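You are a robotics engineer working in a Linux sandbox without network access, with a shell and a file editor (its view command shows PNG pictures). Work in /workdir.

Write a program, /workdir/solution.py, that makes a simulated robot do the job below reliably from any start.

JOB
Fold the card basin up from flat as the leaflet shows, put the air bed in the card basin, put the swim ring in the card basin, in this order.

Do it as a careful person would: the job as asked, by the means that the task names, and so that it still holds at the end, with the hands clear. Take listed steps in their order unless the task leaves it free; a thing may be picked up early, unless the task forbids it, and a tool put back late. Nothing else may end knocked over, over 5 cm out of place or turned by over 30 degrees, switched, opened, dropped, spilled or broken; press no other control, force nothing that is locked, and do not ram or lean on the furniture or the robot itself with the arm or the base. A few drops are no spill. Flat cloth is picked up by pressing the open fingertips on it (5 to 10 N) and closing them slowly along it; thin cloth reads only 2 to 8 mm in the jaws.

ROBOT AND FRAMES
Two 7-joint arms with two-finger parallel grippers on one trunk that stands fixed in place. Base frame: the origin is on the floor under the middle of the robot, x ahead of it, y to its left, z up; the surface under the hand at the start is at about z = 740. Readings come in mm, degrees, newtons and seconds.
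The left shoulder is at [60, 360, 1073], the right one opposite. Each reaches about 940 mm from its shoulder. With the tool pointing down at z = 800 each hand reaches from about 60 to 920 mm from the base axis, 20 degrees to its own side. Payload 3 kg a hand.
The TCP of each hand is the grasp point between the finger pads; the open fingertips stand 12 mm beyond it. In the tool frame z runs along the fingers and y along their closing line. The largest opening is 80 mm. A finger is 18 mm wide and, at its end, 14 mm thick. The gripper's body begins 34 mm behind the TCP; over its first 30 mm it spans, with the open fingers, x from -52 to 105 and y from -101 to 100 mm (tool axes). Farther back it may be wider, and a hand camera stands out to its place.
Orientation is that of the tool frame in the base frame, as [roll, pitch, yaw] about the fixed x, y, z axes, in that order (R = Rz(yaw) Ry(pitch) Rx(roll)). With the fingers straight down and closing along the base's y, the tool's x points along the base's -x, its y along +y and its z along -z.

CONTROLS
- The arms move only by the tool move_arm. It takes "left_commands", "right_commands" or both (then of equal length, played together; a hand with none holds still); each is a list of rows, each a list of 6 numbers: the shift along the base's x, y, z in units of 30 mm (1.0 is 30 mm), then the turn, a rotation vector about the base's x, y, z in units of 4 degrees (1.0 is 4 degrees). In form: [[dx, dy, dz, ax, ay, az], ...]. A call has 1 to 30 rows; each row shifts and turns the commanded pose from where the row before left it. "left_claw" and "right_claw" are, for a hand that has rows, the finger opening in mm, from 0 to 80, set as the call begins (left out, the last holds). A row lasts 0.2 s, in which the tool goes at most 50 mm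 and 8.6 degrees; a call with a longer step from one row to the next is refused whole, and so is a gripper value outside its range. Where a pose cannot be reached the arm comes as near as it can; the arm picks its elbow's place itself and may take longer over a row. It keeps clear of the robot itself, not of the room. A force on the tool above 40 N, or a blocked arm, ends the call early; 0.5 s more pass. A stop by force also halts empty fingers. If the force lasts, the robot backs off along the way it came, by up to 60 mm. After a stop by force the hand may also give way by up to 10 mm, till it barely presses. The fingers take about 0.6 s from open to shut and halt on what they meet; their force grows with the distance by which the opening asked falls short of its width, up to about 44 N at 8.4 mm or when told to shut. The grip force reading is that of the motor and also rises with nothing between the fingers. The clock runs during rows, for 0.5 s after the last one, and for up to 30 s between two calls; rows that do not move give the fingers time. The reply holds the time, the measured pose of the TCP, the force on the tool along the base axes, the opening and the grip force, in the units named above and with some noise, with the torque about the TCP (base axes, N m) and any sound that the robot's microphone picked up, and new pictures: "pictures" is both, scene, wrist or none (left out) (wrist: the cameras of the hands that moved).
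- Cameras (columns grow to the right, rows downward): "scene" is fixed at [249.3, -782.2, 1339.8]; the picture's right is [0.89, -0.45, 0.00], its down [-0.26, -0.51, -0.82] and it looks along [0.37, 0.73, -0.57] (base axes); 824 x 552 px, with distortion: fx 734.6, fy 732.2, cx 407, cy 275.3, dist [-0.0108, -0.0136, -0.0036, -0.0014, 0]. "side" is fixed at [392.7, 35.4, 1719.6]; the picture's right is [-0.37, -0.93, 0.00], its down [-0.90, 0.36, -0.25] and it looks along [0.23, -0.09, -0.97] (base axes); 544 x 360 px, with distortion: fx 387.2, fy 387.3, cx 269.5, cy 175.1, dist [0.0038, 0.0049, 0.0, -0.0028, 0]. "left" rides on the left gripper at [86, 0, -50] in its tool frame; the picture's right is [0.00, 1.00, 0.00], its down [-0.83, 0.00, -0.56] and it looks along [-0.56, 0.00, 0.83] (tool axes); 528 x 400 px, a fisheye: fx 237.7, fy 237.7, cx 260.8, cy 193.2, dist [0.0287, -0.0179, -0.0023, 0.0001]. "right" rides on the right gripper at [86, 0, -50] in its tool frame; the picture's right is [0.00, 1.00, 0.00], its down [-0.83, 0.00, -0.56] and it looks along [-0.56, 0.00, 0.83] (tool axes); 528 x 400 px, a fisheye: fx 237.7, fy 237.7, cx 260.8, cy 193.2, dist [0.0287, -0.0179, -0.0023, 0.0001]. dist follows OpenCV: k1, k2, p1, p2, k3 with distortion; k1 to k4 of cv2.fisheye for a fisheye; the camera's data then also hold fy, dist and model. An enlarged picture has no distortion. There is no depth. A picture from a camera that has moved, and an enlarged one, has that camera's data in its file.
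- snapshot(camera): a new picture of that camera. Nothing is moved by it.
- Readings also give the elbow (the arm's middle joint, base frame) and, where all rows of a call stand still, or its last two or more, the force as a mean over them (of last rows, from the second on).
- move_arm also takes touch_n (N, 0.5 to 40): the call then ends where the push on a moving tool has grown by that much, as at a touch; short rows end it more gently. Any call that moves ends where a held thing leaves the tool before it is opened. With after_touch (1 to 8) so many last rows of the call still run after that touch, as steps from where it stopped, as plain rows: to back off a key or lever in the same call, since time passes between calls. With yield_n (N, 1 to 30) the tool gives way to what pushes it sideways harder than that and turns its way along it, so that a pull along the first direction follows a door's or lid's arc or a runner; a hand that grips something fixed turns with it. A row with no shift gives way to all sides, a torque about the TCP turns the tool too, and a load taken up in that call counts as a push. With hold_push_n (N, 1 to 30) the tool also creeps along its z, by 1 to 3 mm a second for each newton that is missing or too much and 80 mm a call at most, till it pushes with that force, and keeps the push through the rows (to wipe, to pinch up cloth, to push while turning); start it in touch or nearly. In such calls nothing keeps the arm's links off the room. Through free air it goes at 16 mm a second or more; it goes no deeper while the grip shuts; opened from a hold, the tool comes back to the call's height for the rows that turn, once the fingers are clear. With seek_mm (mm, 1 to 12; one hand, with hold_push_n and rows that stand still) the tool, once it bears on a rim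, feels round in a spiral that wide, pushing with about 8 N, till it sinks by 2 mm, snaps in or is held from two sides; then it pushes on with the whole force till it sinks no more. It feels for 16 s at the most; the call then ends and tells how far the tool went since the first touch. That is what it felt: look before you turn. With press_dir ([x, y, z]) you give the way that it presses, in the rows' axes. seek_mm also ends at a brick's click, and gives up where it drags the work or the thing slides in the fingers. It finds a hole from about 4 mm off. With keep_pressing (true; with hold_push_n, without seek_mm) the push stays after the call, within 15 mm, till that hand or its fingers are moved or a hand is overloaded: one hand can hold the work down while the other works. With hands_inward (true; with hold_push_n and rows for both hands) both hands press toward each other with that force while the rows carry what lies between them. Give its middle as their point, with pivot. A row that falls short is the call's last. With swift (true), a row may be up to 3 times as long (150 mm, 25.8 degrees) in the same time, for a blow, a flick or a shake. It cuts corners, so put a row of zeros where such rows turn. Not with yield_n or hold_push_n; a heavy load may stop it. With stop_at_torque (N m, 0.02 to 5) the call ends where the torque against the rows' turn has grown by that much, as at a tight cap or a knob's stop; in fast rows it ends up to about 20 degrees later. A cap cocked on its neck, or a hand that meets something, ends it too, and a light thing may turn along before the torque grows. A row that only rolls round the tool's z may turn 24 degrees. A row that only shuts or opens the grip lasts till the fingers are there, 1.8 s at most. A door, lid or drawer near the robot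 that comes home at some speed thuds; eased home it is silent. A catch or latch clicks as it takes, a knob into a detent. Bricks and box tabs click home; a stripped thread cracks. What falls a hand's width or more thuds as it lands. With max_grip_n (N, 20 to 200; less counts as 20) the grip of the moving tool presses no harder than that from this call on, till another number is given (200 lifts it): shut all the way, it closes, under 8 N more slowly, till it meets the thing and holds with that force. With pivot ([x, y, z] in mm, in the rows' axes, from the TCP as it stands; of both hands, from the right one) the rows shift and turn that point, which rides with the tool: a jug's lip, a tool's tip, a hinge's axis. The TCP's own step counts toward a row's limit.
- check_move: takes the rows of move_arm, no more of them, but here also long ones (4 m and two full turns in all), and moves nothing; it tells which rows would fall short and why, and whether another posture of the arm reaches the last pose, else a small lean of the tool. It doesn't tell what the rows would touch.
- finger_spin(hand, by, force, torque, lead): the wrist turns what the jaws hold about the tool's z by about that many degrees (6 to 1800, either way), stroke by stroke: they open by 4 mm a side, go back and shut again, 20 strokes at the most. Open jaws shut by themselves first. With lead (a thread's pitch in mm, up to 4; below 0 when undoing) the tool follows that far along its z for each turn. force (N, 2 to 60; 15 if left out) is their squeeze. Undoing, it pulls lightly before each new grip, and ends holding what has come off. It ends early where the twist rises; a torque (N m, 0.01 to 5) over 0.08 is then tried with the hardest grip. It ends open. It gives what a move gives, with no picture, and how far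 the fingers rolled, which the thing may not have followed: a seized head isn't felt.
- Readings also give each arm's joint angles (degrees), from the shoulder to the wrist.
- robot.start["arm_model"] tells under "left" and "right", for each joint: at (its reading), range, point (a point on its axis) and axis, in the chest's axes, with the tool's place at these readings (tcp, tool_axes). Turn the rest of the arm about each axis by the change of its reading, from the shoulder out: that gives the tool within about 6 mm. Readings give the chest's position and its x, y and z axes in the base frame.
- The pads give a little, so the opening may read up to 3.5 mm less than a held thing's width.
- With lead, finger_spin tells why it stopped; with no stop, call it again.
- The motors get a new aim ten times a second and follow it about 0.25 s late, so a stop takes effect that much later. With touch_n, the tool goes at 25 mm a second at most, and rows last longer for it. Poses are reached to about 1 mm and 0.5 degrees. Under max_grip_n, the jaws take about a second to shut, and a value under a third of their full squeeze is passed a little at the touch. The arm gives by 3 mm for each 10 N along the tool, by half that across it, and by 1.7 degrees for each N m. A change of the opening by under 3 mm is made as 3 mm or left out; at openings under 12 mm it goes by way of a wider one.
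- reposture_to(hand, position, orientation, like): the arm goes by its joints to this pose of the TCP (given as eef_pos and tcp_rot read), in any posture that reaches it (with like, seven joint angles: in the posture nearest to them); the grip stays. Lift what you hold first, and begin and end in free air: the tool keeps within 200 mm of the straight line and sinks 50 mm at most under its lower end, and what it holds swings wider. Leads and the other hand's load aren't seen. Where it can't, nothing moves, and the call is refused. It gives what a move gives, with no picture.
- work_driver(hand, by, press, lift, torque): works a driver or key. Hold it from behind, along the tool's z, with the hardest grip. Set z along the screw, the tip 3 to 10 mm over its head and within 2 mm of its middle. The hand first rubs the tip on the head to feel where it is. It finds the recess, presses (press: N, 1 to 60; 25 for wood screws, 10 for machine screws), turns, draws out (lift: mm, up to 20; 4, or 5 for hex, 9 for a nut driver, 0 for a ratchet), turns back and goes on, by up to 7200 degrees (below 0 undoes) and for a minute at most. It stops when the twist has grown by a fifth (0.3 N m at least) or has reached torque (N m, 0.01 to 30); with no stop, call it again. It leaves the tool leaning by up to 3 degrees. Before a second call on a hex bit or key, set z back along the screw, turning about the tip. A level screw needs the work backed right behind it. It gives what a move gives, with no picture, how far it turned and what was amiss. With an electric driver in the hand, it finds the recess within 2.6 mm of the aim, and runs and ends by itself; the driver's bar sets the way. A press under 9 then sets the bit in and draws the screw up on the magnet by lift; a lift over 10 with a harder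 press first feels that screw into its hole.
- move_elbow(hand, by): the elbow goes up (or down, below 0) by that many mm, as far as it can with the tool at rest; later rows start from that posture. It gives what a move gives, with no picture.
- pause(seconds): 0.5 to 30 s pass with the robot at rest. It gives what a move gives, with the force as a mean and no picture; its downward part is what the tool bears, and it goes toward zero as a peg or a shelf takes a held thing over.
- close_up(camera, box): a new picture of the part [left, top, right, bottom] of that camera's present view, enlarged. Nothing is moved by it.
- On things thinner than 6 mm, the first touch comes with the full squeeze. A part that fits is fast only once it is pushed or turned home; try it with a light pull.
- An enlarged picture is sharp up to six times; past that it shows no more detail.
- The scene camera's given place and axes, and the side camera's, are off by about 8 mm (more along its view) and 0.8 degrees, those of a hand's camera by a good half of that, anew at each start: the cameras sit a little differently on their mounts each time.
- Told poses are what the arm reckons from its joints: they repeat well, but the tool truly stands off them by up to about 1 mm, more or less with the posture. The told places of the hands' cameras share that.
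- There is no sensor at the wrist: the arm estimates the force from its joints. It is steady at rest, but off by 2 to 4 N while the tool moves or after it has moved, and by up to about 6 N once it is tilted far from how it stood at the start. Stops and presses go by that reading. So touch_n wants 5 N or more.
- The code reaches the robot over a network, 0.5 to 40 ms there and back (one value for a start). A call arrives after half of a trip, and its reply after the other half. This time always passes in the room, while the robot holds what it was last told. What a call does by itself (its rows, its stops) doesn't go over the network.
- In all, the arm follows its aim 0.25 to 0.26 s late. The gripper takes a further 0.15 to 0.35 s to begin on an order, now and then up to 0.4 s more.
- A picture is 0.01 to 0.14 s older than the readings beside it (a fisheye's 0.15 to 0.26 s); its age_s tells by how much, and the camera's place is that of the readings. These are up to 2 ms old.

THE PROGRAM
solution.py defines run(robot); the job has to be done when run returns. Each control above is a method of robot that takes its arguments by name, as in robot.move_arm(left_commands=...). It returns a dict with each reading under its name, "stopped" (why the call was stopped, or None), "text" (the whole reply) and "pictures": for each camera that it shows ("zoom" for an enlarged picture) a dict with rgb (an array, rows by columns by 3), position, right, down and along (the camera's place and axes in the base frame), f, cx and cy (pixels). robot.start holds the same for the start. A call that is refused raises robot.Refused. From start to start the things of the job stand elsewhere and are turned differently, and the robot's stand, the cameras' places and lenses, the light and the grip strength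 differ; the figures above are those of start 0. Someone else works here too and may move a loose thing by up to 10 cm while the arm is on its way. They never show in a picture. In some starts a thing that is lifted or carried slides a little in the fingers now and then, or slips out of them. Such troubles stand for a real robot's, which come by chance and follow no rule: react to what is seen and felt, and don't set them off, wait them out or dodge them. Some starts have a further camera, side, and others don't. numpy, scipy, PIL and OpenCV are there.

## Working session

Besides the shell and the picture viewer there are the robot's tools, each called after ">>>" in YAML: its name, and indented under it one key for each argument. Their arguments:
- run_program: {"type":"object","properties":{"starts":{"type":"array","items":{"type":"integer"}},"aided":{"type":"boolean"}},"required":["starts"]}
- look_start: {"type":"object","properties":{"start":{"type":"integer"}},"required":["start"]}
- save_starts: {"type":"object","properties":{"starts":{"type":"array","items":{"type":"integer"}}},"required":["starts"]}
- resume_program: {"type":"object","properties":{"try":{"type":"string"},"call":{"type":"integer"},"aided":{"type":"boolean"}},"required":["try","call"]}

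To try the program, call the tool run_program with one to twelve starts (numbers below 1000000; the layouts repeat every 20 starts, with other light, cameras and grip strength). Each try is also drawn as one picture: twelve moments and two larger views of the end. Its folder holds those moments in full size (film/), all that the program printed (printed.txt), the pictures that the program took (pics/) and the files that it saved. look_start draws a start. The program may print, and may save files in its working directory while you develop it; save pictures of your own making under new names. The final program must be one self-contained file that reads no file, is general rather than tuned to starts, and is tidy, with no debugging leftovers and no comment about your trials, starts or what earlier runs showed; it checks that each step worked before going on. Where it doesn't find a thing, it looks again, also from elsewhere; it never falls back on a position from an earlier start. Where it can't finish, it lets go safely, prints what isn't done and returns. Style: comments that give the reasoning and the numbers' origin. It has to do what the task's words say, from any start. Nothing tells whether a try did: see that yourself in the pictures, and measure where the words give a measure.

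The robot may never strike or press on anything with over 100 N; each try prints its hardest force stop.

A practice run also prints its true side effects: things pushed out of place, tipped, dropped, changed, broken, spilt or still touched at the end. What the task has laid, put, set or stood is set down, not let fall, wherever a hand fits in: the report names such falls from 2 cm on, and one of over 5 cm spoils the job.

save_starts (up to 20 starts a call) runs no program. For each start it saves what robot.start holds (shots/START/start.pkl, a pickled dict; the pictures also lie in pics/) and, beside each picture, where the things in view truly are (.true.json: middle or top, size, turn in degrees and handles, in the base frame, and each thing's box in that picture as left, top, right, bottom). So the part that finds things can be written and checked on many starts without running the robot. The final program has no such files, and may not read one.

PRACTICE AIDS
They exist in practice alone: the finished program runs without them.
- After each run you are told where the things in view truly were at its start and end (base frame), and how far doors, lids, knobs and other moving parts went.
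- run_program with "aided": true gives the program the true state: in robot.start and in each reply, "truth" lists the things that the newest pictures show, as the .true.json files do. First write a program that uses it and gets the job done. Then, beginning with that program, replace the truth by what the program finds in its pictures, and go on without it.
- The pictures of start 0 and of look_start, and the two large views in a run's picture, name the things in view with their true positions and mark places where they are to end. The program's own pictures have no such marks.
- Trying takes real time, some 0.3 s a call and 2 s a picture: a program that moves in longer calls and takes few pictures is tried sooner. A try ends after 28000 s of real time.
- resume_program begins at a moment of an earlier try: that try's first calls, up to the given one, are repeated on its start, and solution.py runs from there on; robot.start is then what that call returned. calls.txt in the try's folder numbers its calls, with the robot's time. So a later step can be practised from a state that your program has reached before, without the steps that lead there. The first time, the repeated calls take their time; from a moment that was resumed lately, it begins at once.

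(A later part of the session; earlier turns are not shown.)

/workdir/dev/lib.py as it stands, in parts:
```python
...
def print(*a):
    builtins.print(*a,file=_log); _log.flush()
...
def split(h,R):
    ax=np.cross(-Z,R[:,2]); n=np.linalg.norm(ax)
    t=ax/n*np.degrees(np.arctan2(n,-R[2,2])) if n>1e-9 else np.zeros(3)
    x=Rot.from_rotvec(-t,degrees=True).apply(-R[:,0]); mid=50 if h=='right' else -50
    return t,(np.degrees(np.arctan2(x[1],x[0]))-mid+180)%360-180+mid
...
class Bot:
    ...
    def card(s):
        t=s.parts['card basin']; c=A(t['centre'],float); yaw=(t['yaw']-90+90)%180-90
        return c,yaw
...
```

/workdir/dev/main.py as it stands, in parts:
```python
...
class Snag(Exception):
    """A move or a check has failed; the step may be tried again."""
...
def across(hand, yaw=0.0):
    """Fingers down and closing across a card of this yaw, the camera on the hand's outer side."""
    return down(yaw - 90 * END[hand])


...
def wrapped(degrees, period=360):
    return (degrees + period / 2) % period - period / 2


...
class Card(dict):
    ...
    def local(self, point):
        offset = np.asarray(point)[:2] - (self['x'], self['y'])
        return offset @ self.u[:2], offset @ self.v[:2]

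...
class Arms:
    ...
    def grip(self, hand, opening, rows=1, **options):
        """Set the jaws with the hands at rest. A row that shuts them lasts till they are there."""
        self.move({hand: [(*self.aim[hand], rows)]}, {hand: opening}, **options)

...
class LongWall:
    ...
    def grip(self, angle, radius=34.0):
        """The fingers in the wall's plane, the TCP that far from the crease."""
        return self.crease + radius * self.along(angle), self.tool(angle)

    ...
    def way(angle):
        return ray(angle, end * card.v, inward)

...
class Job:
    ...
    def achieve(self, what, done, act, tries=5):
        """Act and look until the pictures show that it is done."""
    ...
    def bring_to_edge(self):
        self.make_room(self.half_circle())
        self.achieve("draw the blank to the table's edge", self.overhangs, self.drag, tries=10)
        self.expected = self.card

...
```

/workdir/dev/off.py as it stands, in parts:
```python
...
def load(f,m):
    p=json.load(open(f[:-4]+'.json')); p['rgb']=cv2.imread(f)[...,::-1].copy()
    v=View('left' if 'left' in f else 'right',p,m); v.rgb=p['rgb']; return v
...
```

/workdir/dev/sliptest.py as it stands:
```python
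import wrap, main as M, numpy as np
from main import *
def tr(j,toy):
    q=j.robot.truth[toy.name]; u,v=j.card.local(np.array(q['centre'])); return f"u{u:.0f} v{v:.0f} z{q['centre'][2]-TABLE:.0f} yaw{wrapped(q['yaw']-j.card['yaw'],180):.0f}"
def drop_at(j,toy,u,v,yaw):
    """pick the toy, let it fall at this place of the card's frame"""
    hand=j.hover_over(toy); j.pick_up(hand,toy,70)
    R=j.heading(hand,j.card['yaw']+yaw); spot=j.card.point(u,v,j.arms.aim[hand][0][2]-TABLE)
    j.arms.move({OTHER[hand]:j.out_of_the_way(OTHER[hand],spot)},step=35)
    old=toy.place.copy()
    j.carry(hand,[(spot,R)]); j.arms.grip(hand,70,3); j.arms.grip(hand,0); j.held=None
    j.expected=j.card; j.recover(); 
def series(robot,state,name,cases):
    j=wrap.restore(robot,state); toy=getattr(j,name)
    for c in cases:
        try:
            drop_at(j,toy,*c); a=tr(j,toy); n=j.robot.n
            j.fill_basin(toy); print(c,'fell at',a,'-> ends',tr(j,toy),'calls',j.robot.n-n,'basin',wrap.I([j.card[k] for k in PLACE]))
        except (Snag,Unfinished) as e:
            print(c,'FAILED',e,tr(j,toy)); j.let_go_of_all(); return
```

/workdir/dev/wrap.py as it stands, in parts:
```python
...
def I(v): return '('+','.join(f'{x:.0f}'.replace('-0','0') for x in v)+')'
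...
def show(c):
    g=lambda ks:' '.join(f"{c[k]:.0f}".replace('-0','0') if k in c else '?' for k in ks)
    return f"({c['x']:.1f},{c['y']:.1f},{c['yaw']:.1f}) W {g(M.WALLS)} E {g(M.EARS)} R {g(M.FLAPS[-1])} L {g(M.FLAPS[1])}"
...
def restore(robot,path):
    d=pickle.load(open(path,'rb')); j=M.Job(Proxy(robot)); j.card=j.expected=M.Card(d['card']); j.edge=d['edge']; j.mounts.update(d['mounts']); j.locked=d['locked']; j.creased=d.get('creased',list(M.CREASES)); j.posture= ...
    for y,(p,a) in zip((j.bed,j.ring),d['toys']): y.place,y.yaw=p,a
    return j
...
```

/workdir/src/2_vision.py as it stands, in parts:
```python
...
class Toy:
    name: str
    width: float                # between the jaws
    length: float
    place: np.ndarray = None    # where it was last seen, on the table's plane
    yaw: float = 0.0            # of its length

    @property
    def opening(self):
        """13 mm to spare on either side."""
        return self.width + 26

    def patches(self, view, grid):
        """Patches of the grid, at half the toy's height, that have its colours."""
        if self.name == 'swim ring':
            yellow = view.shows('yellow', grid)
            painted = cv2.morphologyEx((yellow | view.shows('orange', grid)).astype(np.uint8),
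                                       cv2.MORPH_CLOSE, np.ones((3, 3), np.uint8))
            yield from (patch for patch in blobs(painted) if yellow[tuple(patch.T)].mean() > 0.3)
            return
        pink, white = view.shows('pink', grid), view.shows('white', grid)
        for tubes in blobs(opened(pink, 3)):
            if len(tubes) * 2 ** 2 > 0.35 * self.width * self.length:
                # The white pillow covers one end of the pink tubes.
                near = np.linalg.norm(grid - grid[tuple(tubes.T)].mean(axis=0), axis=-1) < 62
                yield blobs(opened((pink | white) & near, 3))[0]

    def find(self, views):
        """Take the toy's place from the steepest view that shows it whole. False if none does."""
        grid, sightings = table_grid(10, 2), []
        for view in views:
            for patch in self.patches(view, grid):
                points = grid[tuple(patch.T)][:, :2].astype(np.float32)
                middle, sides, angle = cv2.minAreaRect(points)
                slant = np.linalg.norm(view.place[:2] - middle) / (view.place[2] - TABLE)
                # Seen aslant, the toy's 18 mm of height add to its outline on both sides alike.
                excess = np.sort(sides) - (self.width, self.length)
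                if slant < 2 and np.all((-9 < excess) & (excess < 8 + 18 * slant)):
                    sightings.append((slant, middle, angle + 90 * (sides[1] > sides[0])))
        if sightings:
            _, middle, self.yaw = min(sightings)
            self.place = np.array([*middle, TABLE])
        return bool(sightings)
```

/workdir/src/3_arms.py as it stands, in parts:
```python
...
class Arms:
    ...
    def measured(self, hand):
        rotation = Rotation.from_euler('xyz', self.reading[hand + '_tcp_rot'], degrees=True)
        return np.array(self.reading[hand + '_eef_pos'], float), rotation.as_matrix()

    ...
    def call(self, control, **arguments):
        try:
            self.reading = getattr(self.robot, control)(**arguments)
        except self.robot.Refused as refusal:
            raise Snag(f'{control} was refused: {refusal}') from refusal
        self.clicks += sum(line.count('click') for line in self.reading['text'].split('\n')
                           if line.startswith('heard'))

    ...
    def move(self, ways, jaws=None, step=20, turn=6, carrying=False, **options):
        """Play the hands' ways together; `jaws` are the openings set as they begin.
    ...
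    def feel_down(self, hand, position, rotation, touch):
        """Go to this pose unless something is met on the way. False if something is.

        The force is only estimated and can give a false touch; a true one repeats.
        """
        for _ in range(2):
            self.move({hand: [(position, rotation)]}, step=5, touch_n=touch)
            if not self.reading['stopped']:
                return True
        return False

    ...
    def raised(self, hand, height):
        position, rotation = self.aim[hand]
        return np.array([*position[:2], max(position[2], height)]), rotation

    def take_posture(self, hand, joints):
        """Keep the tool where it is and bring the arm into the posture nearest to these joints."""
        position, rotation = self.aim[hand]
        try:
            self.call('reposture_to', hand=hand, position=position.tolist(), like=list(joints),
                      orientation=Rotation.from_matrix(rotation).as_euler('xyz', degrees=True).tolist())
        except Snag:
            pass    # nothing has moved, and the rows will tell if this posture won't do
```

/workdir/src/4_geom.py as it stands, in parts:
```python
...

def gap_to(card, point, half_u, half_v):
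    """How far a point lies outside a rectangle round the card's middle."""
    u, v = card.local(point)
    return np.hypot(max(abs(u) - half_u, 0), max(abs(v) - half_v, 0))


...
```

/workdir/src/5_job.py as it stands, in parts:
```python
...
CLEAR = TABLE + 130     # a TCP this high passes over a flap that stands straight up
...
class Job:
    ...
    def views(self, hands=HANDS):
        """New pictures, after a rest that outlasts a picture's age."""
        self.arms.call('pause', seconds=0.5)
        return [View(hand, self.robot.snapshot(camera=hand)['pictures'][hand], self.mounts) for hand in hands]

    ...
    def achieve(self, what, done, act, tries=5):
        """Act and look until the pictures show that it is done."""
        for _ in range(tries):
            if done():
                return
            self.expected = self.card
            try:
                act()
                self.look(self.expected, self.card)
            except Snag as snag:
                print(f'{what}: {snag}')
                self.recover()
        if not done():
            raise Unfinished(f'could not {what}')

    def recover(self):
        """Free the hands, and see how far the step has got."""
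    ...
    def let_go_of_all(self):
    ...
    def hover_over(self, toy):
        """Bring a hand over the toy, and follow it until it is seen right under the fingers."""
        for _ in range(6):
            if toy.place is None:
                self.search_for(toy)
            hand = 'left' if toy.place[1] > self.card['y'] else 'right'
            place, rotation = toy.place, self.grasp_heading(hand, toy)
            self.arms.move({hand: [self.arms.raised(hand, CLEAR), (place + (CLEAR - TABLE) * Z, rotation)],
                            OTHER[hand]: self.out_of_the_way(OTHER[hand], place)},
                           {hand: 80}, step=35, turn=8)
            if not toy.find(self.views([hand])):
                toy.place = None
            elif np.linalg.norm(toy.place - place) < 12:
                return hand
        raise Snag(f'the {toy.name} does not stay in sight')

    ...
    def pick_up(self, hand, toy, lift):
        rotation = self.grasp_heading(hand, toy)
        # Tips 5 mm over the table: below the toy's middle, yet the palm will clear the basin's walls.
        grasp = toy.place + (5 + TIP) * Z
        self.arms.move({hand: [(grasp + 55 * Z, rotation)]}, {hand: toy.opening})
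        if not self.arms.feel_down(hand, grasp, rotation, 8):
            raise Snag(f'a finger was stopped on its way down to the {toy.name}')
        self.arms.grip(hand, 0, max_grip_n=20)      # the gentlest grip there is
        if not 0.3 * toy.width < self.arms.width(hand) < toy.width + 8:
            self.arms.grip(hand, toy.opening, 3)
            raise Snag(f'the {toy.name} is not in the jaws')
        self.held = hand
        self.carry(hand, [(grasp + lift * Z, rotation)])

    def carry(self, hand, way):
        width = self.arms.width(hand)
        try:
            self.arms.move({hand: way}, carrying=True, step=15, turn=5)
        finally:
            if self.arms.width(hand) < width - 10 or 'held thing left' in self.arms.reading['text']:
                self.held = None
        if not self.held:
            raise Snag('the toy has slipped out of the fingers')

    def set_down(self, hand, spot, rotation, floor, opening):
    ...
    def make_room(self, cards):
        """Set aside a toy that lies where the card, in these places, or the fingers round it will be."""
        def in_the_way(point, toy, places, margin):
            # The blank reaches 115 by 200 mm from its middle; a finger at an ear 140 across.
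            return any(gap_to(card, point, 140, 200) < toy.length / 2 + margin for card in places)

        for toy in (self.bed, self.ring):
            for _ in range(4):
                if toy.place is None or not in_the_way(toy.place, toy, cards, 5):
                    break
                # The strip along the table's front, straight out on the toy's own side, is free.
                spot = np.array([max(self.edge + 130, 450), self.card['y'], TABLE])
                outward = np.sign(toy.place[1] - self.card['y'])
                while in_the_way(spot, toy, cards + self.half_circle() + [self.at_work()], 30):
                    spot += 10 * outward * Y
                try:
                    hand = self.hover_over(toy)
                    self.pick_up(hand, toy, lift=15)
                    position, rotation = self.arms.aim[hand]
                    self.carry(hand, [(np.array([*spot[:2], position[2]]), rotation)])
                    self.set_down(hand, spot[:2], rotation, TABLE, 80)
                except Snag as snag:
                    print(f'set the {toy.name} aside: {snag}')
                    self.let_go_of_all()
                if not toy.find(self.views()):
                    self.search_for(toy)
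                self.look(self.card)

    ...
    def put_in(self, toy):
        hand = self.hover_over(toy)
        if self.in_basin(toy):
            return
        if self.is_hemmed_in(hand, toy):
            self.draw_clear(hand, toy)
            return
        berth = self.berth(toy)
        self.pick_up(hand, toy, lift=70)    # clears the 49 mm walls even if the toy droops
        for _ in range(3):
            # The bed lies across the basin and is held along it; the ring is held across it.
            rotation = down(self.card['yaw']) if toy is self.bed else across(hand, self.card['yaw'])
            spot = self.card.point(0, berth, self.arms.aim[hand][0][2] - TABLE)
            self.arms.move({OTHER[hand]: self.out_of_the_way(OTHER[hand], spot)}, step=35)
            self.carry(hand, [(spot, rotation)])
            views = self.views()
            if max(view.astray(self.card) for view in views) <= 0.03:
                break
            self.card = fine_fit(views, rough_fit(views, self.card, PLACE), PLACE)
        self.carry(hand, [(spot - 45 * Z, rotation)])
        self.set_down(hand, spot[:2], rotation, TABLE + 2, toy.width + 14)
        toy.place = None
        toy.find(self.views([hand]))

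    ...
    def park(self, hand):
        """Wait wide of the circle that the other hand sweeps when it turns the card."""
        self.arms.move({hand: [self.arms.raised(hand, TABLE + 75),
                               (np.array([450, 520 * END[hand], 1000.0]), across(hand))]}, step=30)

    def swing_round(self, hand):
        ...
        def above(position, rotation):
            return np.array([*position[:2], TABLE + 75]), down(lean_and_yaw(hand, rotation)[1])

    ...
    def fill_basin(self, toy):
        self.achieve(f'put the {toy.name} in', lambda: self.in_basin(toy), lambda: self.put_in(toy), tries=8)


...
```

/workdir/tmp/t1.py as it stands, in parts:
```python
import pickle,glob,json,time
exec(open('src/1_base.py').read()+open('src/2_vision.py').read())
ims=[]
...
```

View /workdir/tmp/v.png

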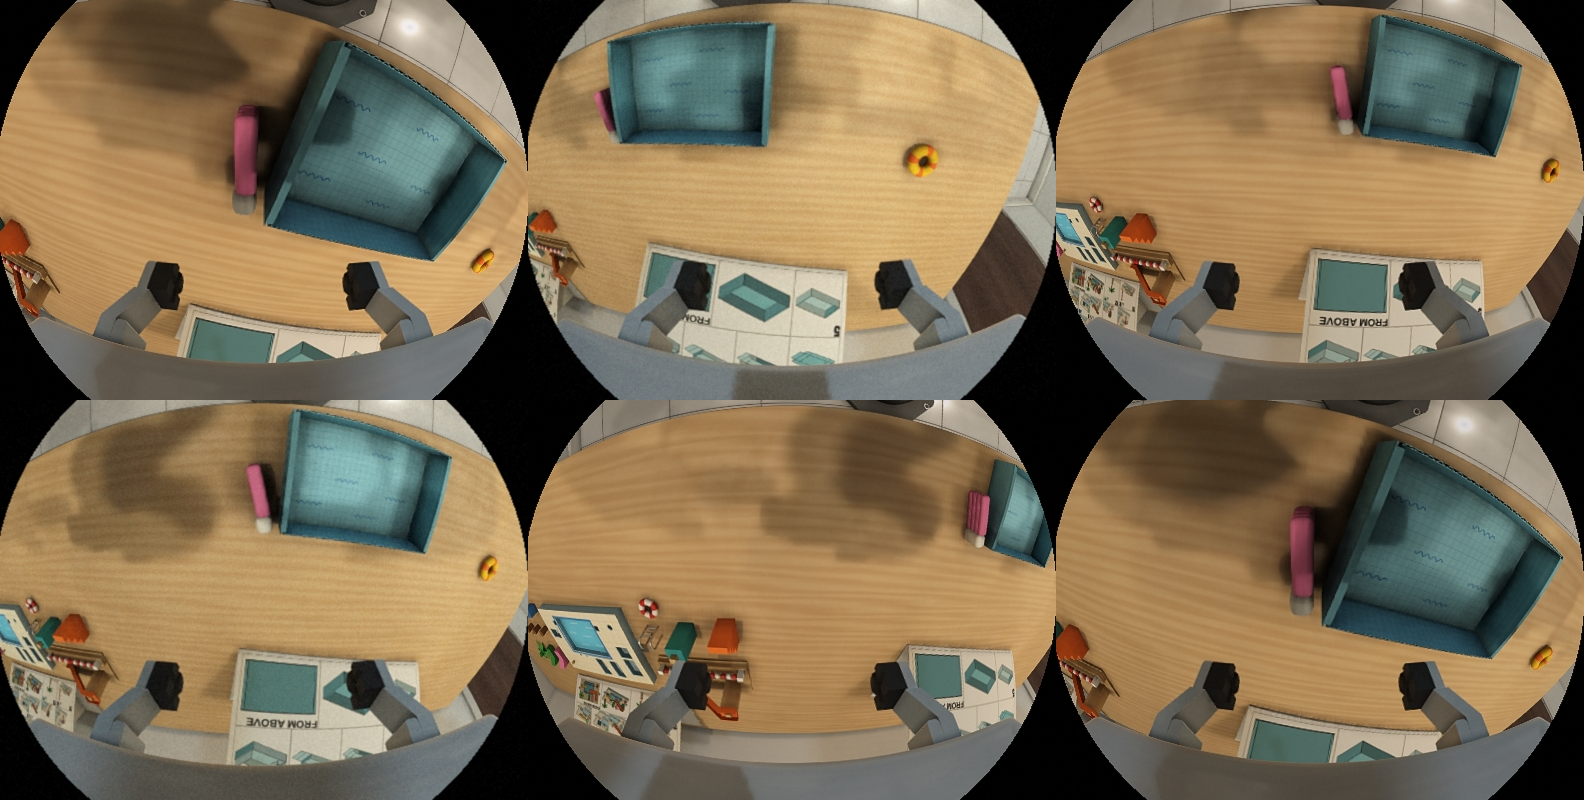

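```bash
cd /workdir && python3 - <<'E'
p='src/3_arms.py'; s=open(p).read()
s=s.replace("self.move({hand: [(position, rotation)]}, step=5, touch_n=touch)","self.move({hand: [(position, rotation)]}, step=2, touch_n=touch)")
s=s.replace('''"""Go to this pose unless something is met on the way. False if something is.
''','''"""Go to this pose at 10 mm/s unless something is met on the way. False if something is.
''')
open(p,'w').write(s)

p='src/2_vision.py'; s=open(p).read()
s=s.replace("""    yaw: float = 0.0            # of its length
""","""    yaw: float = 0.0            # of its length
    tumbled: bool = False       # it has slipped, and may stand on its edge or lean on a wall
""")
s=s.replace("""            if len(tubes) * 2 ** 2 > 0.35 * self.width * self.length:
""","""            if len(tubes) * 2 ** 2 > 0.35 * np.prod(self.least):
""")
s=s.replace('''    def patches(self, view, grid):
''','''    @property
    def least(self):
        """The smallest outline that it can have from above. Both toys are 18 mm thick."""
        return np.array([18, 0.7 * self.length] if self.tumbled else [self.width, self.length])

    def patches(self, view, grid):
''')
s=s.replace("""                excess = np.sort(sides) - (self.width, self.length)
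                if slant < 2 and np.all((-9 < excess) & (excess < 8 + 18 * slant)):
""","""                most = np.array([self.width, self.length]) + 8 + 18 * slant
                if slant < 2 and np.all((self.least - 9 < np.sort(sides)) & (np.sort(sides) < most)):
""")
open(p,'w').write(s)

p='src/5_job.py'; s=open(p).read()
s=s.replace("""        self.held = hand
        self.carry(hand, [(grasp + lift * Z, rotation)])
""","""        self.held, toy.place = hand, None
        self.carry(hand, toy, [(grasp + lift * Z, rotation)])
""")
s=s.replace("def carry(self, hand, way):","def carry(self, hand, toy, way):")
s=s.replace("""                self.held = None
        if not self.held:
            raise Snag('the toy has slipped out of the fingers')
""","""                self.held, toy.tumbled = None, True
        if not self.held:
            raise Snag(f'the {toy.name} has slipped out of the fingers')
""")
s=s.replace("self.carry(hand, [(np.array([*spot[:2], position[2]]), rotation)])","self.carry(hand, toy, [(np.array([*spot[:2], position[2]]), rotation)])")
s=s.replace("self.carry(hand, [(spot, rotation)])","self.carry(hand, toy, [(spot, rotation)])")
s=s.replace("self.carry(hand, [(spot - 45 * Z, rotation)])","self.carry(hand, toy, [(spot - 45 * Z, rotation)])")
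s=s.replace("""        toy.place = None
        toy.find(self.views([hand]))
""","""        toy.find(self.views([hand]))
""")
open(p,'w').write(s)
s=open('dev/sliptest.py').read()
s=s.replace("    old=toy.place.copy()\n","").replace("j.carry(hand,[(spot,R)])","j.carry(hand,toy,[(spot,R)])").replace("j.held=None","j.held=None; toy.tumbled=True")
s=s.replace("            j.fill_basin(toy);","            b=toy.place is not None and wrap.I(j.card.local(toy.place)); a+=f' seen {b}'\n            j.fill_basin(toy);")
s=s.replace("            print(c,'FAILED',e,tr(j,toy)); j.let_go_of_all(); return","            print(c,'FAILED',e,tr(j,toy)); j.let_go_of_all(); return")
open('dev/sliptest.py','w').write(s)
E
grep -n "carry(" src/5_job.py; ./mk && cat > solution.py <<'E'
import sys; sys.path.insert(0,'/workdir/dev'); import sliptest as S
def run(robot):
    S.series(robot,'/workdir/runs/079_start36/state_319.pkl','bed',[(20,-112,20),(30,-145,70),(93,-40,90),(0,-128,90),(10,-100,0),(0,-104,90),(50,-85,135)])
E
```

```text
238:        self.carry(hand, toy, [(grasp + lift * Z, rotation)])
240:    def carry(self, hand, toy, way):
276:                    self.carry(hand, toy, [(np.array([*spot[:2], position[2]]), rotation)])
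312:            self.carry(hand, toy, [(spot, rotation)])
317:        self.carry(hand, toy, [(spot - 45 * Z, rotation)])
```

>>> resume_program:
  try: "079_start36"
  call: 319
  aided: true

```text
start 36: the program ran to its end; ended at 1430 s after 601 calls; force stops 0; side effects: air bed was let fall 3 cm into its place; picture: runs/082_start36/film.png
truly, at the start (base frame, mm): card basin middle [576.0, -58.0, 741.0], turned -84.0 degrees; air bed middle [497.0, -294.0, 749.0], turned -83.0 degrees; card basin top [580.0, -58.0, 742.0], turned -84.0 degrees; swim ring middle [532.0, 343.0, 749.0], turned -87.0 degrees; card basin left inner wall middle [557.0, 116.0, 741.0], turned to 0.0 degrees (shut 90.0, open 0.0); card basin right front ear middle [501.0, -196.0, 741.0], turned to 0.0 degrees (shut 90.0, open 0.0); card basin left wall top middle [559.0, 91.0, 741.0], turned to 0.0 degrees (shut 90.0, open 0.0); card basin left outer wall middle [562.0, 65.0, 741.0], turned to 0.0 degrees (shut 90.0, open 0.0); card basin left front ear middle [472.0, 59.0, 741.0], turned to 0.0 degrees (shut 90.0, open 0.0); card basin right wall top middle [593.0, -208.0, 741.0], turned to 0.0 degrees (shut 90.0, open 0.0); card basin right outer wall middle [590.0, -182.0, 741.0], turned to 0.0 degrees (shut 90.0, open 0.0); card basin right inner wall middle [596.0, -233.0, 741.0], turned to 0.0 degrees (shut 90.0, open 0.0); card basin left back ear middle [652.0, 80.0, 741.0], turned to 0.0 degrees (shut 90.0, open 0.0); card basin front wall middle [485.0, -69.0, 741.0], turned to 0.0 degrees (shut 90.0, open 0.0); card basin right back ear middle [681.0, -176.0, 741.0], turned to 0.0 degrees (shut 90.0, open 0.0); card basin back wall middle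 [668.0, -48.0, 741.0], turned to -0.0 degrees (shut 90.0, open 0.0)
truly, at the end (base frame, mm): card basin middle [425.0, 33.0, 741.0], turned 87.0 degrees; air bed middle [462.0, -37.0, 777.0], turned 11.0 degrees; card basin top [421.0, 33.0, 742.0], turned 87.0 degrees; swim ring middle [532.0, 343.0, 749.0], turned -87.0 degrees; card basin right wall top middle [429.0, 132.0, 788.0], turned to 89.1 degrees (shut 90.0, open 0.0); card basin left wall top middle [420.0, -65.0, 788.0], turned to 89.2 degrees (shut 90.0, open 0.0); card basin right outer wall middle [430.0, 134.0, 765.0], turned to 89.5 degrees (shut 90.0, open 0.0); card basin left outer wall middle [420.0, -68.0, 765.0], turned to 89.4 degrees (shut 90.0, open 0.0); card basin right inner wall middle [429.0, 130.0, 765.0], turned to 91.3 degrees (shut 90.0, open 0.0); card basin right front ear middle [468.0, 130.0, 763.0], turned to 89.6 degrees (shut 90.0, open 0.0); card basin left inner wall middle [420.0, -63.0, 765.0], turned to 90.0 degrees (shut 90.0, open 0.0); card basin front wall middle [493.0, 30.0, 765.0], turned to 89.4 degrees (shut 90.0, open 0.0); card basin back wall middle [356.0, 37.0, 765.0], turned to 89.4 degrees (shut 90.0, open 0.0); tower staircase middle [675.0, -500.0, 775.0], turned -90.0 degrees; card basin leaflet middle [848.0, 37.0, 873.0], turned -100.0 degrees
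truly, parts that move: card basin left inner wall turns from 90 (shut) to 0 (open) degrees: 0 at the start, 0 to 90.2 on the way, 90 at the end; card basin right front ear turns from 90 (shut) to 0 (open) degrees: 0 at the start, 0 to 89.6 on the way, 89.6 at the end; card basin left wall top turns from 90 (shut) to 0 (open) degrees: 0 at the start, 0 to 89.5 on the way, 89.2 at the end; card basin left outer wall turns from 90 (shut) to 0 (open) degrees: 0 at the start, 0 to 89.4 on the way, 89.4 at the end; card basin left front ear turns from 90 (shut) to 0 (open) degrees: 0 at the start, 0 to 89.6 on the way, 89.6 at the end; card basin right wall top turns from 90 (shut) to 0 (open) degrees: 0 at the start, 0 to 89.2 on the way, 89.1 at the end; card basin right outer wall turns from 90 (shut) to 0 (open) degrees: 0 at the start, 0 to 89.5 on the way, 89.5 at the end; card basin right inner wall turns from 90 (shut) to 0 (open) degrees: 0 at the start, 0 to 91.3 on the way, 91.3 at the end
(20, -112, 20) fell at u41 v-154 z8 yaw-76 seen (40,-155) -> ends u0 v-35 z10 yaw-90 calls 41 basin (423,17,-5)
(30, -145, 70) fell at u22 v-148 z8 yaw-20 seen (21,-147) -> ends u-0 v-37 z10 yaw-90 calls 26 basin (423,20,-5)
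(93, -40, 90) fell at u94 v-40 z8 yaw0 seen (92,-39) -> ends u2 v-36 z10 yaw-90 calls 41 basin (423,19,-5)
(0, -128, 90) fell at u1 v-134 z32 yaw0 seen (-7,-126) -> ends u10 v-33 z10 yaw-87 calls 31 basin (422,33,-5)
(10, -100, 0) fell at u7 v-146 z9 yaw89 seen (6,-146) -> ends u0 v-38 z11 yaw90 calls 40 basin (422,33,-5)
(0, -104, 90) fell at u-1 v-181 z8 yaw-0 seen (-3,-180) -> ends u1 v-36 z10 yaw-90 calls 25 basin (422,33,-5)
put the air bed in: the air bed does not stay in sight
put the air bed in: the air bed does not stay in sight
put the air bed in: the air bed does not stay in sight
put the air bed in: the air bed does not stay in sight
put the air bed in: the air bed does not stay in sight
put the air bed in: the air bed does not stay in sight
put the air bed in: the air bed does not stay in sight
put the air bed in: the air bed does not stay in sight
(50, -85, 135) FAILED could not put the air bed in u41 v-68 z37 yaw14
```

```bash
cd /workdir && tail -30 runs/082_start36/log.txt | grep -E "==|hover" | cut -c1-170 | tail -8; python3 - <<'E'
import glob
from PIL import Image
fs=sorted(glob.glob('/workdir/runs/082_start36/pics/*.png'))[-6:]
ims=[Image.open(f) for f in fs]; W,H=ims[0].size
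o=Image.new('RGB',(3*W,2*H))
for i,m in enumerate(ims): o.paste(m,(i%3*W,i//3*H))
o.resize((1188,600)).save('/workdir/tmp/v.png'); print([f.split('/')[-1] for f in fs])
E
```

```text
== #572 look est (424.6,33.7,-3.4) W 90 90 E 90 90 90 90 R 90 90 90 L 90 90 90   bed(461,-83)e(-1,-46) ring(534,340)e(2,-4)
#573 [1396] hover_over:820 l:(450,247,900) F(0,0,-1) w79.8 s56(149,-68,63,-27) r:(461,-83,870) F(-2,-2,-1) w79.6 s46(135,-63,54,-21) 
#580 [1406] hover_over:820 l:(480,306,990) F(2,1,-1) w79.8 s47(144,-50,65,44) r:(473,-25,869) F(0,0,1) w79.6 s51(126,-65,59,-45) 
#583 [1409] hover_over:820 r:(444,-34,870) F(0,0,-1) w79.6 s45(132,-62,53,-9) 
#586 [1413] hover_over:820 r:(469,-26,870) F(-2,-1,0) w79.6 s32(129,-49,46,67) 
#589 [1418] hover_over:820 r:(480,-37,870) F(2,0,-1) w79.6 s51(126,-65,59,-44) 
#592 [1423] hover_over:820 r:(441,-30,869) F(0,-1,-1) w79.6 s30(133,-47,43,74) 
== #601 look est (424.8,33.5,-3.4) W 90 90 E 90 90 90 90 R 90 90 90 L 90 90 90   bed(463,-84)e(1,-47) ring(534,340)e(2,-3)
['968_right.png', '971_right.png', '974_right.png', '977_right.png', '984_left.png', '985_right.png']
```

View /workdir/tmp/v.png

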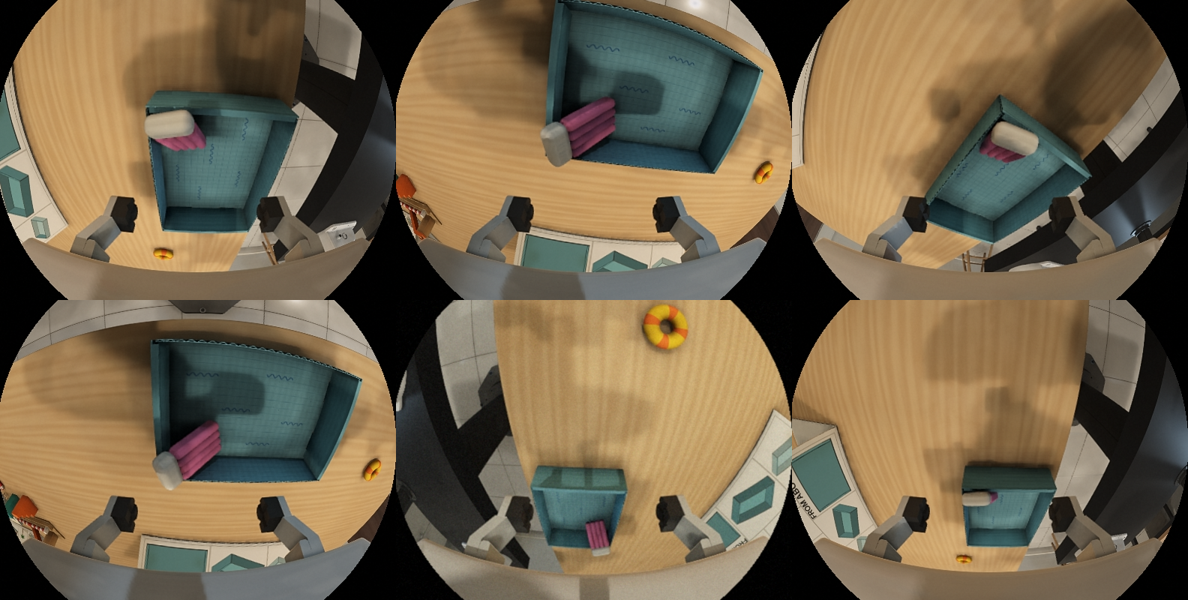

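```bash
cd /workdir && grep -E "==|swing|scoop:1052" runs/079_start36/log.txt | head -6 | cut -c1-150; cat > dev/swingtest.py <<'E'
import wrap, main as M, numpy as np, sys
from main import *
def series(robot,state,stops):
    j=wrap.restore(robot,state); mv=j.arms.move; stops=list(stops)
    def move(ways,jaws=None,**o):
        if sys._getframe(1).f_code.co_name=='swing_round' and stops:
            (h,w),=ways.items(); y0=wrapped(j.card['yaw']+90)-90
            n=2+int((y0+stops.pop(0))/(y0+180)*(len(w)-4))
            mv({h:w[:max(n,2)]},jaws,**o); j.arms.grip(h,14,3); raise Snag('held thing left (probe)')
        mv(ways,jaws,**o)
    j.arms.move=move
    try:
        j.achieve('lift the first long wall', j.first_wall_is_far, j.turn_first_wall_away, tries=7)
        print('ok',wrap.show(j.card))
        j.bring_to_edge(); print('edge',wrap.show(j.card))
    except (Snag,Unfinished) as e: print('FAILED',e)
E
ls runs/079_start36/*.pkl | head -4
```

```text
== #11 survey est (575.6,-58.7,6.0) W 0 0 E 0 0 0 0 R 0 0 0 L 0 0 0   bed(495,-294)e(-2,0) ring(533,337)e(1,-6)
== #32 look est (575.7,-58.9,5.9) W 0 0 E 0 0 0 0 R 0 0 0 L 0 0 0   bed(460,-328)e(-3,1) ring(533,337)e(1,-6)
== #49 look est (412.4,54.5,0.4) W 0 0 E 0 0 0 0 R 0 0 0 L 0 0 0   bed(460,-328)e(-3,1) ring(533,337)e(1,-6)
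#66 [111] scoop:1052 r:(336,-1,781) F(0,0,0) w1.7 s32(140,-86,38,27) 
#67 [118] swing_round:1073 r:(426,144,811) F(0,0,-1) w1.7 s29(98,-33,59,118) 
#68 [122] swing_round:1073 r:(490,104,781) F(0,-1,1) w1.3 s-12(95,29,56,117) 
runs/079_start36/state_011.pkl
runs/079_start36/state_032.pkl
runs/079_start36/state_049.pkl
runs/079_start36/state_076.pkl
```

```bash
cd /workdir && cat > solution.py <<'E'
import sys; sys.path.insert(0,'/workdir/dev'); import swingtest as S
def run(robot):
    S.series(robot,'/workdir/runs/079_start36/state_049.pkl',[20,60,95,125])
E
```

```text
(no output)
```

>>> resume_program:
  try: "079_start36"
  call: 49
  aided: true

```text
start 36: the program ran to its end; ended at 184 s after 68 calls; force stops 0; side effects: none; picture: runs/083_start36/film.png
truly, at the start (base frame, mm): card basin middle [576.0, -58.0, 741.0], turned -84.0 degrees; air bed middle [497.0, -294.0, 749.0], turned -83.0 degrees; card basin top [580.0, -58.0, 742.0], turned -84.0 degrees; swim ring middle [532.0, 343.0, 749.0], turned -87.0 degrees; card basin left inner wall middle [557.0, 116.0, 741.0], turned to 0.0 degrees (shut 90.0, open 0.0); card basin right front ear middle [501.0, -196.0, 741.0], turned to 0.0 degrees (shut 90.0, open 0.0); card basin left wall top middle [559.0, 91.0, 741.0], turned to 0.0 degrees (shut 90.0, open 0.0); card basin left outer wall middle [562.0, 65.0, 741.0], turned to 0.0 degrees (shut 90.0, open 0.0); card basin left front ear middle [472.0, 59.0, 741.0], turned to 0.0 degrees (shut 90.0, open 0.0); card basin right wall top middle [593.0, -208.0, 741.0], turned to 0.0 degrees (shut 90.0, open 0.0); card basin right outer wall middle [590.0, -182.0, 741.0], turned to 0.0 degrees (shut 90.0, open 0.0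); card basin right inner wall middle [596.0, -233.0, 741.0], turned to 0.0 degrees (shut 90.0, open 0.0); card basin left back ear middle [652.0, 80.0, 741.0], turned to 0.0 degrees (shut 90.0, open 0.0); card basin front wall middle [485.0, -69.0, 741.0], turned to 0.0 degrees (shut 90.0, open 0.0); card basin right back ear middle [681.0, -176.0, 741.0], turned to 0.0 degrees (shut 90.0, open 0.0); card basin back wall middle [668.0, -48.0, 741.0], turned to -0.0 degrees (shut 90.0, open 0.0)
truly, at the end (base frame, mm): card basin middle [418.0, 36.0, 741.0], turned 179.0 degrees; air bed middle [463.0, -329.0, 749.0], turned -84.0 degrees; card basin top [418.0, 32.0, 742.0], turned 179.0 degrees; swim ring middle [532.0, 343.0, 749.0], turned -87.0 degrees; card basin front wall middle [419.0, 117.0, 761.0], turned to 58.0 degrees (shut 90.0, open 0.0); card basin right front ear middle [290.0, 118.0, 760.0], turned to -0.1 degrees (shut 90.0, open 0.0); card basin left front ear middle [548.0, 115.0, 760.0], turned to -0.2 degrees (shut 90.0, open 0.0); card basin right outer wall middle [294.0, 38.0, 741.0], turned to -0.3 degrees (shut 90.0, open 0.0); card basin right wall top middle [268.0, 38.0, 741.0], turned to 0.2 degrees (shut 90.0, open 0.0); card basin left outer wall middle [543.0, 35.0, 741.0], turned to -0.1 degrees (shut 90.0, open 0.0); card basin right inner wall middle [242.0, 38.0, 741.0], turned to -0.0 degrees (shut 90.0, open 0.0); card basin left wall top middle [568.0, 35.0, 741.0], turned to 0.2 degrees (shut 90.0, open 0.0); card basin back wall middle [417.0, -56.0, 741.0], turned to 0.4 degrees (shut 90.0, open 0.0); card basin left inner wall middle [594.0, 35.0, 741.0], turned to -0.0 degrees (shut 90.0, open 0.0); card basin right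 back ear middle [288.0, -53.0, 741.0], turned to 0.2 degrees (shut 90.0, open 0.0); card basin left back ear middle [546.0, -55.0, 741.0], turned to 0.2 degrees (shut 90.0, open 0.0)
truly, parts that move: card basin left inner wall turns from 90 (shut) to 0 (open) degrees: 0 at the start, 0 to 0 on the way, -0 at the end; card basin right front ear turns from 90 (shut) to 0 (open) degrees: 0 at the start, -0.1 to 0 on the way, -0.1 at the end; card basin left wall top turns from 90 (shut) to 0 (open) degrees: 0 at the start, 0 to 0.3 on the way, 0.2 at the end; card basin left outer wall turns from 90 (shut) to 0 (open) degrees: 0 at the start, -0.1 to 0.2 on the way, -0.1 at the end; card basin left front ear turns from 90 (shut) to 0 (open) degrees: 0 at the start, -0.2 to 0 on the way, -0.2 at the end; card basin right wall top turns from 90 (shut) to 0 (open) degrees: 0 at the start, 0 to 0.2 on the way, 0.2 at the end; card basin right outer wall turns from 90 (shut) to 0 (open) degrees: 0 at the start, -0.3 to 0.2 on the way, -0.3 at the end; card basin right inner wall turns from 90 (shut) to 0 (open) degrees: 0 at the start, 0 to 0 on the way, -0 at the end
lift the first long wall: held thing left (probe)
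lift the first long wall: held thing left (probe)
lift the first long wall: held thing left (probe)
free the hands: a pose is out of reach
free the hands: a pose is out of reach
free the hands: a pose is out of reach
FAILED the hands do not come free
```

```bash
cd /workdir && ./lg 083 | cut -c1-200; grep unmoved runs/083*/log.txt
```

```text
### runs/083_start36/
!! lift the first long wall: held thing left (probe)
== #29 look est (420.9,49.6,164.3) W 1 59   bed(460,-328)e(-3,1) ring(534,341)e(2,-2)
        true (421.0,50.0,165.0) W 0 58
!! lift the first long wall: held thing left (probe)
== #51 look est (422.2,42.9,-53.8) W 55 0   bed(460,-324)e(-3,5) ring(533,341)e(1,-2)
        true (423.0,43.0,-54.0) W 58 0
!! lift the first long wall: held thing left (probe)
#64 [181] stand_by:684 l:(394,170,880) F(0,0,-2) w79.6 s16(129,164,-32,-169) r:(449,-355,955) F(-2,0,-1) w80.0 s56(151,-60,68,-46) >> left hand out of reach, approached as far as the arm can: row 5 (r
!! free the hands: a pose is out of reach
#66 [182] stand_by:684 l:(398,175,883) F(0,0,-1) w79.6 s16(129,162,-33,-172) r:(450,-323,946) F(-1,-1,0) w80.0 s54(151,-60,66,-42) >> left hand out of reach, approached as far as the arm can: row 1 (r
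!! free the hands: a pose is out of reach
#68 [184] stand_by:684 l:(401,180,884) F(0,0,-1) w79.6 s15(129,164,-33,-178) r:(450,-290,936) F(0,0,0) w80.0 s52(150,-60,63,-37) >> left hand out of reach, approached as far as the arm can: row 1 (row
!! free the hands: a pose is out of reach
!! FAILED the hands do not come free
#   unmoved left 0.002
#   unmoved left 0.005
#   unmoved right 0.004
#   unmoved left 0.0
```

```bash
cd /workdir && sed -n '/== #51/,$p' runs/083*/log.txt | cut -c1-170 | head -20; sed -n 1,60p dev/kin.py; python3 - <<'E'
import pickle
d=pickle.load(open('/workdir/shots/0/start.pkl','rb'))
for j in d['arm_model']['left']['joints'] if 'joints' in d['arm_model']['left'] else []: print(j['range'],end=' ')
E
```

```text
== #51 look est (422.2,42.9,-53.8) W 55 0 E 0 0 0 0 R 0 0 0 L 0 0 0   bed(460,-324)e(-3,5) ring(533,341)e(1,-2)
        true (423.0,43.0,-54.0) W 58 0 E 0 0 0 0 R 0 0 0 L 0 0 0
#52 [161] park:1103 r:(450,-520,1001) F(0,1,0) w80.0 s64(142,-60,79,-68) 
#53 [164] turn_first_wall_away:1135 l:(450,183,930) F(1,0,-2) w80.0 s-2(150,4,36,22) 
#54 [166] take_wall:1050 l:(311,100,870) F(-1,1,0) w29.6 s-1(157,158,8,-71) 
#   unmoved left 0.0
#57 [169] take_wall:1052 l:(324,84,773) F(-2,1,1) w29.6 s-6(151,164,23,-75) 
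#58 [171] shut_on_wall:1058 l:(324,84,773) F(-2,2,0) w1.7 s-6(151,164,24,-75) 
#59 [172] take_wall:1054 l:(332,73,779) F(0,0,0) w1.7 s5(138,135,-7,-46) 
#60 [175] swing_round:1120 l:(366,123,810) F(0,-1,-1) w1.7 s32(136,125,-27,-96) 
#61 [176] swing_round:1120 l:(366,124,810) F(0,-1,-1) w13.9 s32(136,125,-27,-96) 
!! lift the first long wall: held thing left (probe)
#62 [178] let_go:798 l:(367,133,854) F(0,1,-2) w29.8 s34(136,130,-33,-102) 
#63 [179] stand_by:683 l:(366,133,870) F(1,2,-2) w29.8 s30(134,139,-33,-110) 
#64 [181] stand_by:684 l:(394,170,880) F(0,0,-2) w79.6 s16(129,164,-32,-169) r:(449,-355,955) F(-2,0,-1) w80.0 s56(151,-60,68,-46) >> left hand out of reach, approached a
!! free the hands: a pose is out of reach
#65 [181] stand_by:683 
#66 [182] stand_by:684 l:(398,175,883) F(0,0,-1) w79.6 s16(129,162,-33,-172) r:(450,-323,946) F(-1,-1,0) w80.0 s54(151,-60,66,-42) >> left hand out of reach, approached a
!! free the hands: a pose is out of reach
#67 [183] stand_by:683 
import numpy as np, pickle
from scipy.spatial.transform import Rotation as Rot
from scipy.optimize import least_squares
A=np.array
M=pickle.load(open('/workdir/shots/11/start.pkl','rb'))['arm_model']
def fk(h,q):
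    m=M[h]; R=np.eye(3); t=A([0,0,1073.]); P=[];X=[]
    for p,a,d in zip(A(m['point']),A(m['axis']),A(q)-m['at']):
        P.append(R@p+t); X.append(R@a)
        S=Rot.from_rotvec(a/np.linalg.norm(a)*np.radians(d)).as_matrix()
        t=t+R@(p-S@p); R=R@S
    return R@A(m['tcp'])+t,R@A(m['tool_axes']).T,A(P),A(X)
def swivel(h,q):
    _,_,P,_=fk(h,q); u=P[4]-P[0]; u/=np.linalg.norm(u); e=P[3]-P[0]; e-=u*(e@u)
    up=A([0,0,1.])-u*u[2]; up/=np.linalg.norm(up); left=np.cross(up,u)
    return np.degrees(np.arctan2(e@left,e@up))*(1 if h=='left' else -1)
def ik(h,p,R,sw,q0=None):
    m=M[h]; lo,hi=A(m['range']).T
    def f(q):
        t,S,_,_=fk(h,q)
        return np.r_[t-p,3*Rot.from_matrix(S@R.T).as_rotvec(degrees=True),.5*(swivel(h,q)-sw)]
    r=least_squares(f,np.clip(m['at'] if q0 is None else q0,lo+1,hi-1),bounds=(lo,hi))
    return r.x,np.abs(r.fun[:6]).max()
if __name__=='__main__':
    np.set_printoptions(precision=0,suppress=True,linewidth=200)
    D=lambda y: Rot.from_euler('z',y,degrees=True).as_matrix()@np.diag([-1.,1,-1])
    for h,s in(('left',1),('right',-1)):
        for p in ([470,260*s,900],[449,82*s,754],[350,100*s,754]):
            for sw in (-20,0,20,35,50):
                q,e=ik(h,A(p,float),D(-90*s),sw); t,S,P,X=fk(h,q)
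                print(h,p,sw,q,round(e,1),'elbow',P[3],'plate',P[5]-110*X[5])
        if h=='left': print()
```

```bash
cd /workdir && python3 - <<'E'
p='src/3_arms.py'; s=open(p).read()
a=s.index("    def take_posture(self")
s=s[:a]+'''    def take_posture(self, hand, joints, pose=None):
        """Bring the arm into the posture nearest to these joints, at `pose` or where the tool is."""
        position, rotation = pose or self.aim[hand]
        try:
            self.call('reposture_to', hand=hand, position=position.tolist(), like=list(joints),
                      orientation=Rotation.from_matrix(rotation).as_euler('xyz', degrees=True).tolist())
        except Snag:
            return      # nothing has moved, and the rows will tell if the old posture won't do
        self.aim[hand] = self.measured(hand) if self.reading['stopped'] else (position, rotation)


'''
open(p,'w').write(s)
p='src/5_job.py'; s=open(p).read()
s=s.replace('''            except Snag as snag:
                print(f'free the hands: {snag}')
        raise Unfinished''','''            except Snag as snag:
                print(f'free the hands: {snag}')
            # Rows can't undo a wrist that has flipped over; a move by the joints can.
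            for hand in HANDS:
                if self.arms.aim[hand][0][2] > CLEAR - 10:
                    self.arms.take_posture(hand, self.posture, waiting_pose(hand))
        raise Unfinished''')
s=s.replace('''        """Wait wide of the circle that the other hand sweeps when it turns the card."""
        self.arms.move({hand: [self.arms.raised(hand, TABLE + 75),
                               (np.array([450, 520 * END[hand], 1000.0]), across(hand))]}, step=30)
''','''        self.arms.move({hand: [self.arms.raised(hand, TABLE + 75), waiting_pose(hand)]}, step=30)
''')
open(p,'w').write(s)
p='src/4_geom.py'; s=open(p).read()
s=s.replace('''def gap_to(''','''def waiting_pose(hand):
    """Wide of the circle that the other hand sweeps when it turns the card."""
    return np.array([450, 520 * END[hand], 1000.0]), across(hand)


def gap_to(''')
open(p,'w').write(s)
E
./mk; tail -3 src/3_arms.py; head -3 src/4_geom.py
```

```text
        self.aim[hand] = self.measured(hand) if self.reading['stopped'] else (position, rotation)


# ---------------------------------------------------------------- where the fingers go

class LongWall:
```

>>> resume_program:
  try: "079_start36"
  call: 49
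  aided: true

```text
start 36: the program ran to its end; ended at 265 s after 116 calls; force stops 0; side effects: none; picture: runs/084_start36/film.png
truly, at the start (base frame, mm): card basin middle [576.0, -58.0, 741.0], turned -84.0 degrees; air bed middle [497.0, -294.0, 749.0], turned -83.0 degrees; card basin top [580.0, -58.0, 742.0], turned -84.0 degrees; swim ring middle [532.0, 343.0, 749.0], turned -87.0 degrees; card basin left inner wall middle [557.0, 116.0, 741.0], turned to 0.0 degrees (shut 90.0, open 0.0); card basin right front ear middle [501.0, -196.0, 741.0], turned to 0.0 degrees (shut 90.0, open 0.0); card basin left wall top middle [559.0, 91.0, 741.0], turned to 0.0 degrees (shut 90.0, open 0.0); card basin left outer wall middle [562.0, 65.0, 741.0], turned to 0.0 degrees (shut 90.0, open 0.0); card basin left front ear middle [472.0, 59.0, 741.0], turned to 0.0 degrees (shut 90.0, open 0.0); card basin right wall top middle [593.0, -208.0, 741.0], turned to 0.0 degrees (shut 90.0, open 0.0); card basin right outer wall middle [590.0, -182.0, 741.0], turned to 0.0 degrees (shut 90.0, open 0.0); card basin right inner wall middle [596.0, -233.0, 741.0], turned to 0.0 degrees (shut 90.0, open 0.0); card basin left back ear middle [652.0, 80.0, 741.0], turned to 0.0 degrees (shut 90.0, open 0.0); card basin front wall middle [485.0, -69.0, 741.0], turned to 0.0 degrees (shut 90.0, open 0.0); card basin right back ear middle [681.0, -176.0, 741.0], turned to 0.0 degrees (shut 90.0, open 0.0); card basin back wall middle [668.0, -48.0, 741.0], turned to -0.0 degrees (shut 90.0, open 0.0)
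truly, at the end (base frame, mm): card basin middle [410.0, 49.0, 741.0], turned 90.0 degrees; air bed middle [463.0, -329.0, 749.0], turned -84.0 degrees; card basin top [406.0, 49.0, 742.0], turned 90.0 degrees; swim ring middle [532.0, 343.0, 749.0], turned -87.0 degrees; card basin right front ear middle [491.0, 178.0, 760.0], turned to -0.2 degrees (shut 90.0, open 0.0); card basin right inner wall middle [410.0, 225.0, 741.0], turned to -0.1 degrees (shut 90.0, open 0.0); card basin left inner wall middle [410.0, -126.0, 741.0], turned to -0.1 degrees (shut 90.0, open 0.0); card basin left front ear middle [490.0, -79.0, 760.0], turned to -0.2 degrees (shut 90.0, open 0.0); card basin right wall top middle [410.0, 200.0, 741.0], turned to 0.1 degrees (shut 90.0, open 0.0); card basin left wall top middle [410.0, -101.0, 741.0], turned to 0.2 degrees (shut 90.0, open 0.0); card basin right outer wall middle [410.0, 174.0, 741.0], turned to 0.2 degrees (shut 90.0, open 0.0); card basin left outer wall middle [410.0, -75.0, 741.0], turned to -0.0 degrees (shut 90.0, open 0.0); card basin right back ear middle [320.0, 178.0, 741.0], turned to 0.2 degrees (shut 90.0, open 0.0); card basin left back ear middle [320.0, -79.0, 742.0], turned to 1.2 degrees (shut 90.0, open 0.0); card basin front wall middle [491.0, 49.0, 761.0], turned to 58.0 degrees (shut 90.0, open 0.0); card basin back wall middle [318.0, 49.0, 741.0], turned to 0.3 degrees (shut 90.0, open 0.0)
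truly, parts that move: card basin left inner wall turns from 90 (shut) to 0 (open) degrees: 0 at the start, -0.1 to 0 on the way, -0.1 at the end; card basin right front ear turns from 90 (shut) to 0 (open) degrees: 0 at the start, -0.2 to 0 on the way, -0.2 at the end; card basin left wall top turns from 90 (shut) to 0 (open) degrees: 0 at the start, 0 to 0.3 on the way, 0.2 at the end; card basin left outer wall turns from 90 (shut) to 0 (open) degrees: 0 at the start, -0.2 to 0.3 on the way, -0 at the end; card basin left front ear turns from 90 (shut) to 0 (open) degrees: 0 at the start, -0.2 to 0 on the way, -0.2 at the end; card basin right wall top turns from 90 (shut) to 0 (open) degrees: 0 at the start, 0 to 0.2 on the way, 0.1 at the end; card basin right outer wall turns from 90 (shut) to 0 (open) degrees: 0 at the start, -0.4 to 0.2 on the way, 0.2 at the end; card basin right inner wall turns from 90 (shut) to 0 (open) degrees: 0 at the start, -0.1 to 0 on the way, -0.1 at the end
lift the first long wall: held thing left (probe)
lift the first long wall: held thing left (probe)
lift the first long wall: held thing left (probe)
free the hands: a pose is out of reach
lift the first long wall: held thing left (probe)
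ok (410.0,49.3,-0.6) W 2 57 E 0 0 0 0 R 0 0 0 L 0 0 0
edge (410.0,49.3,-0.6) W 2 57 E 0 0 0 0 R 0 0 0 L 0 0 0
```

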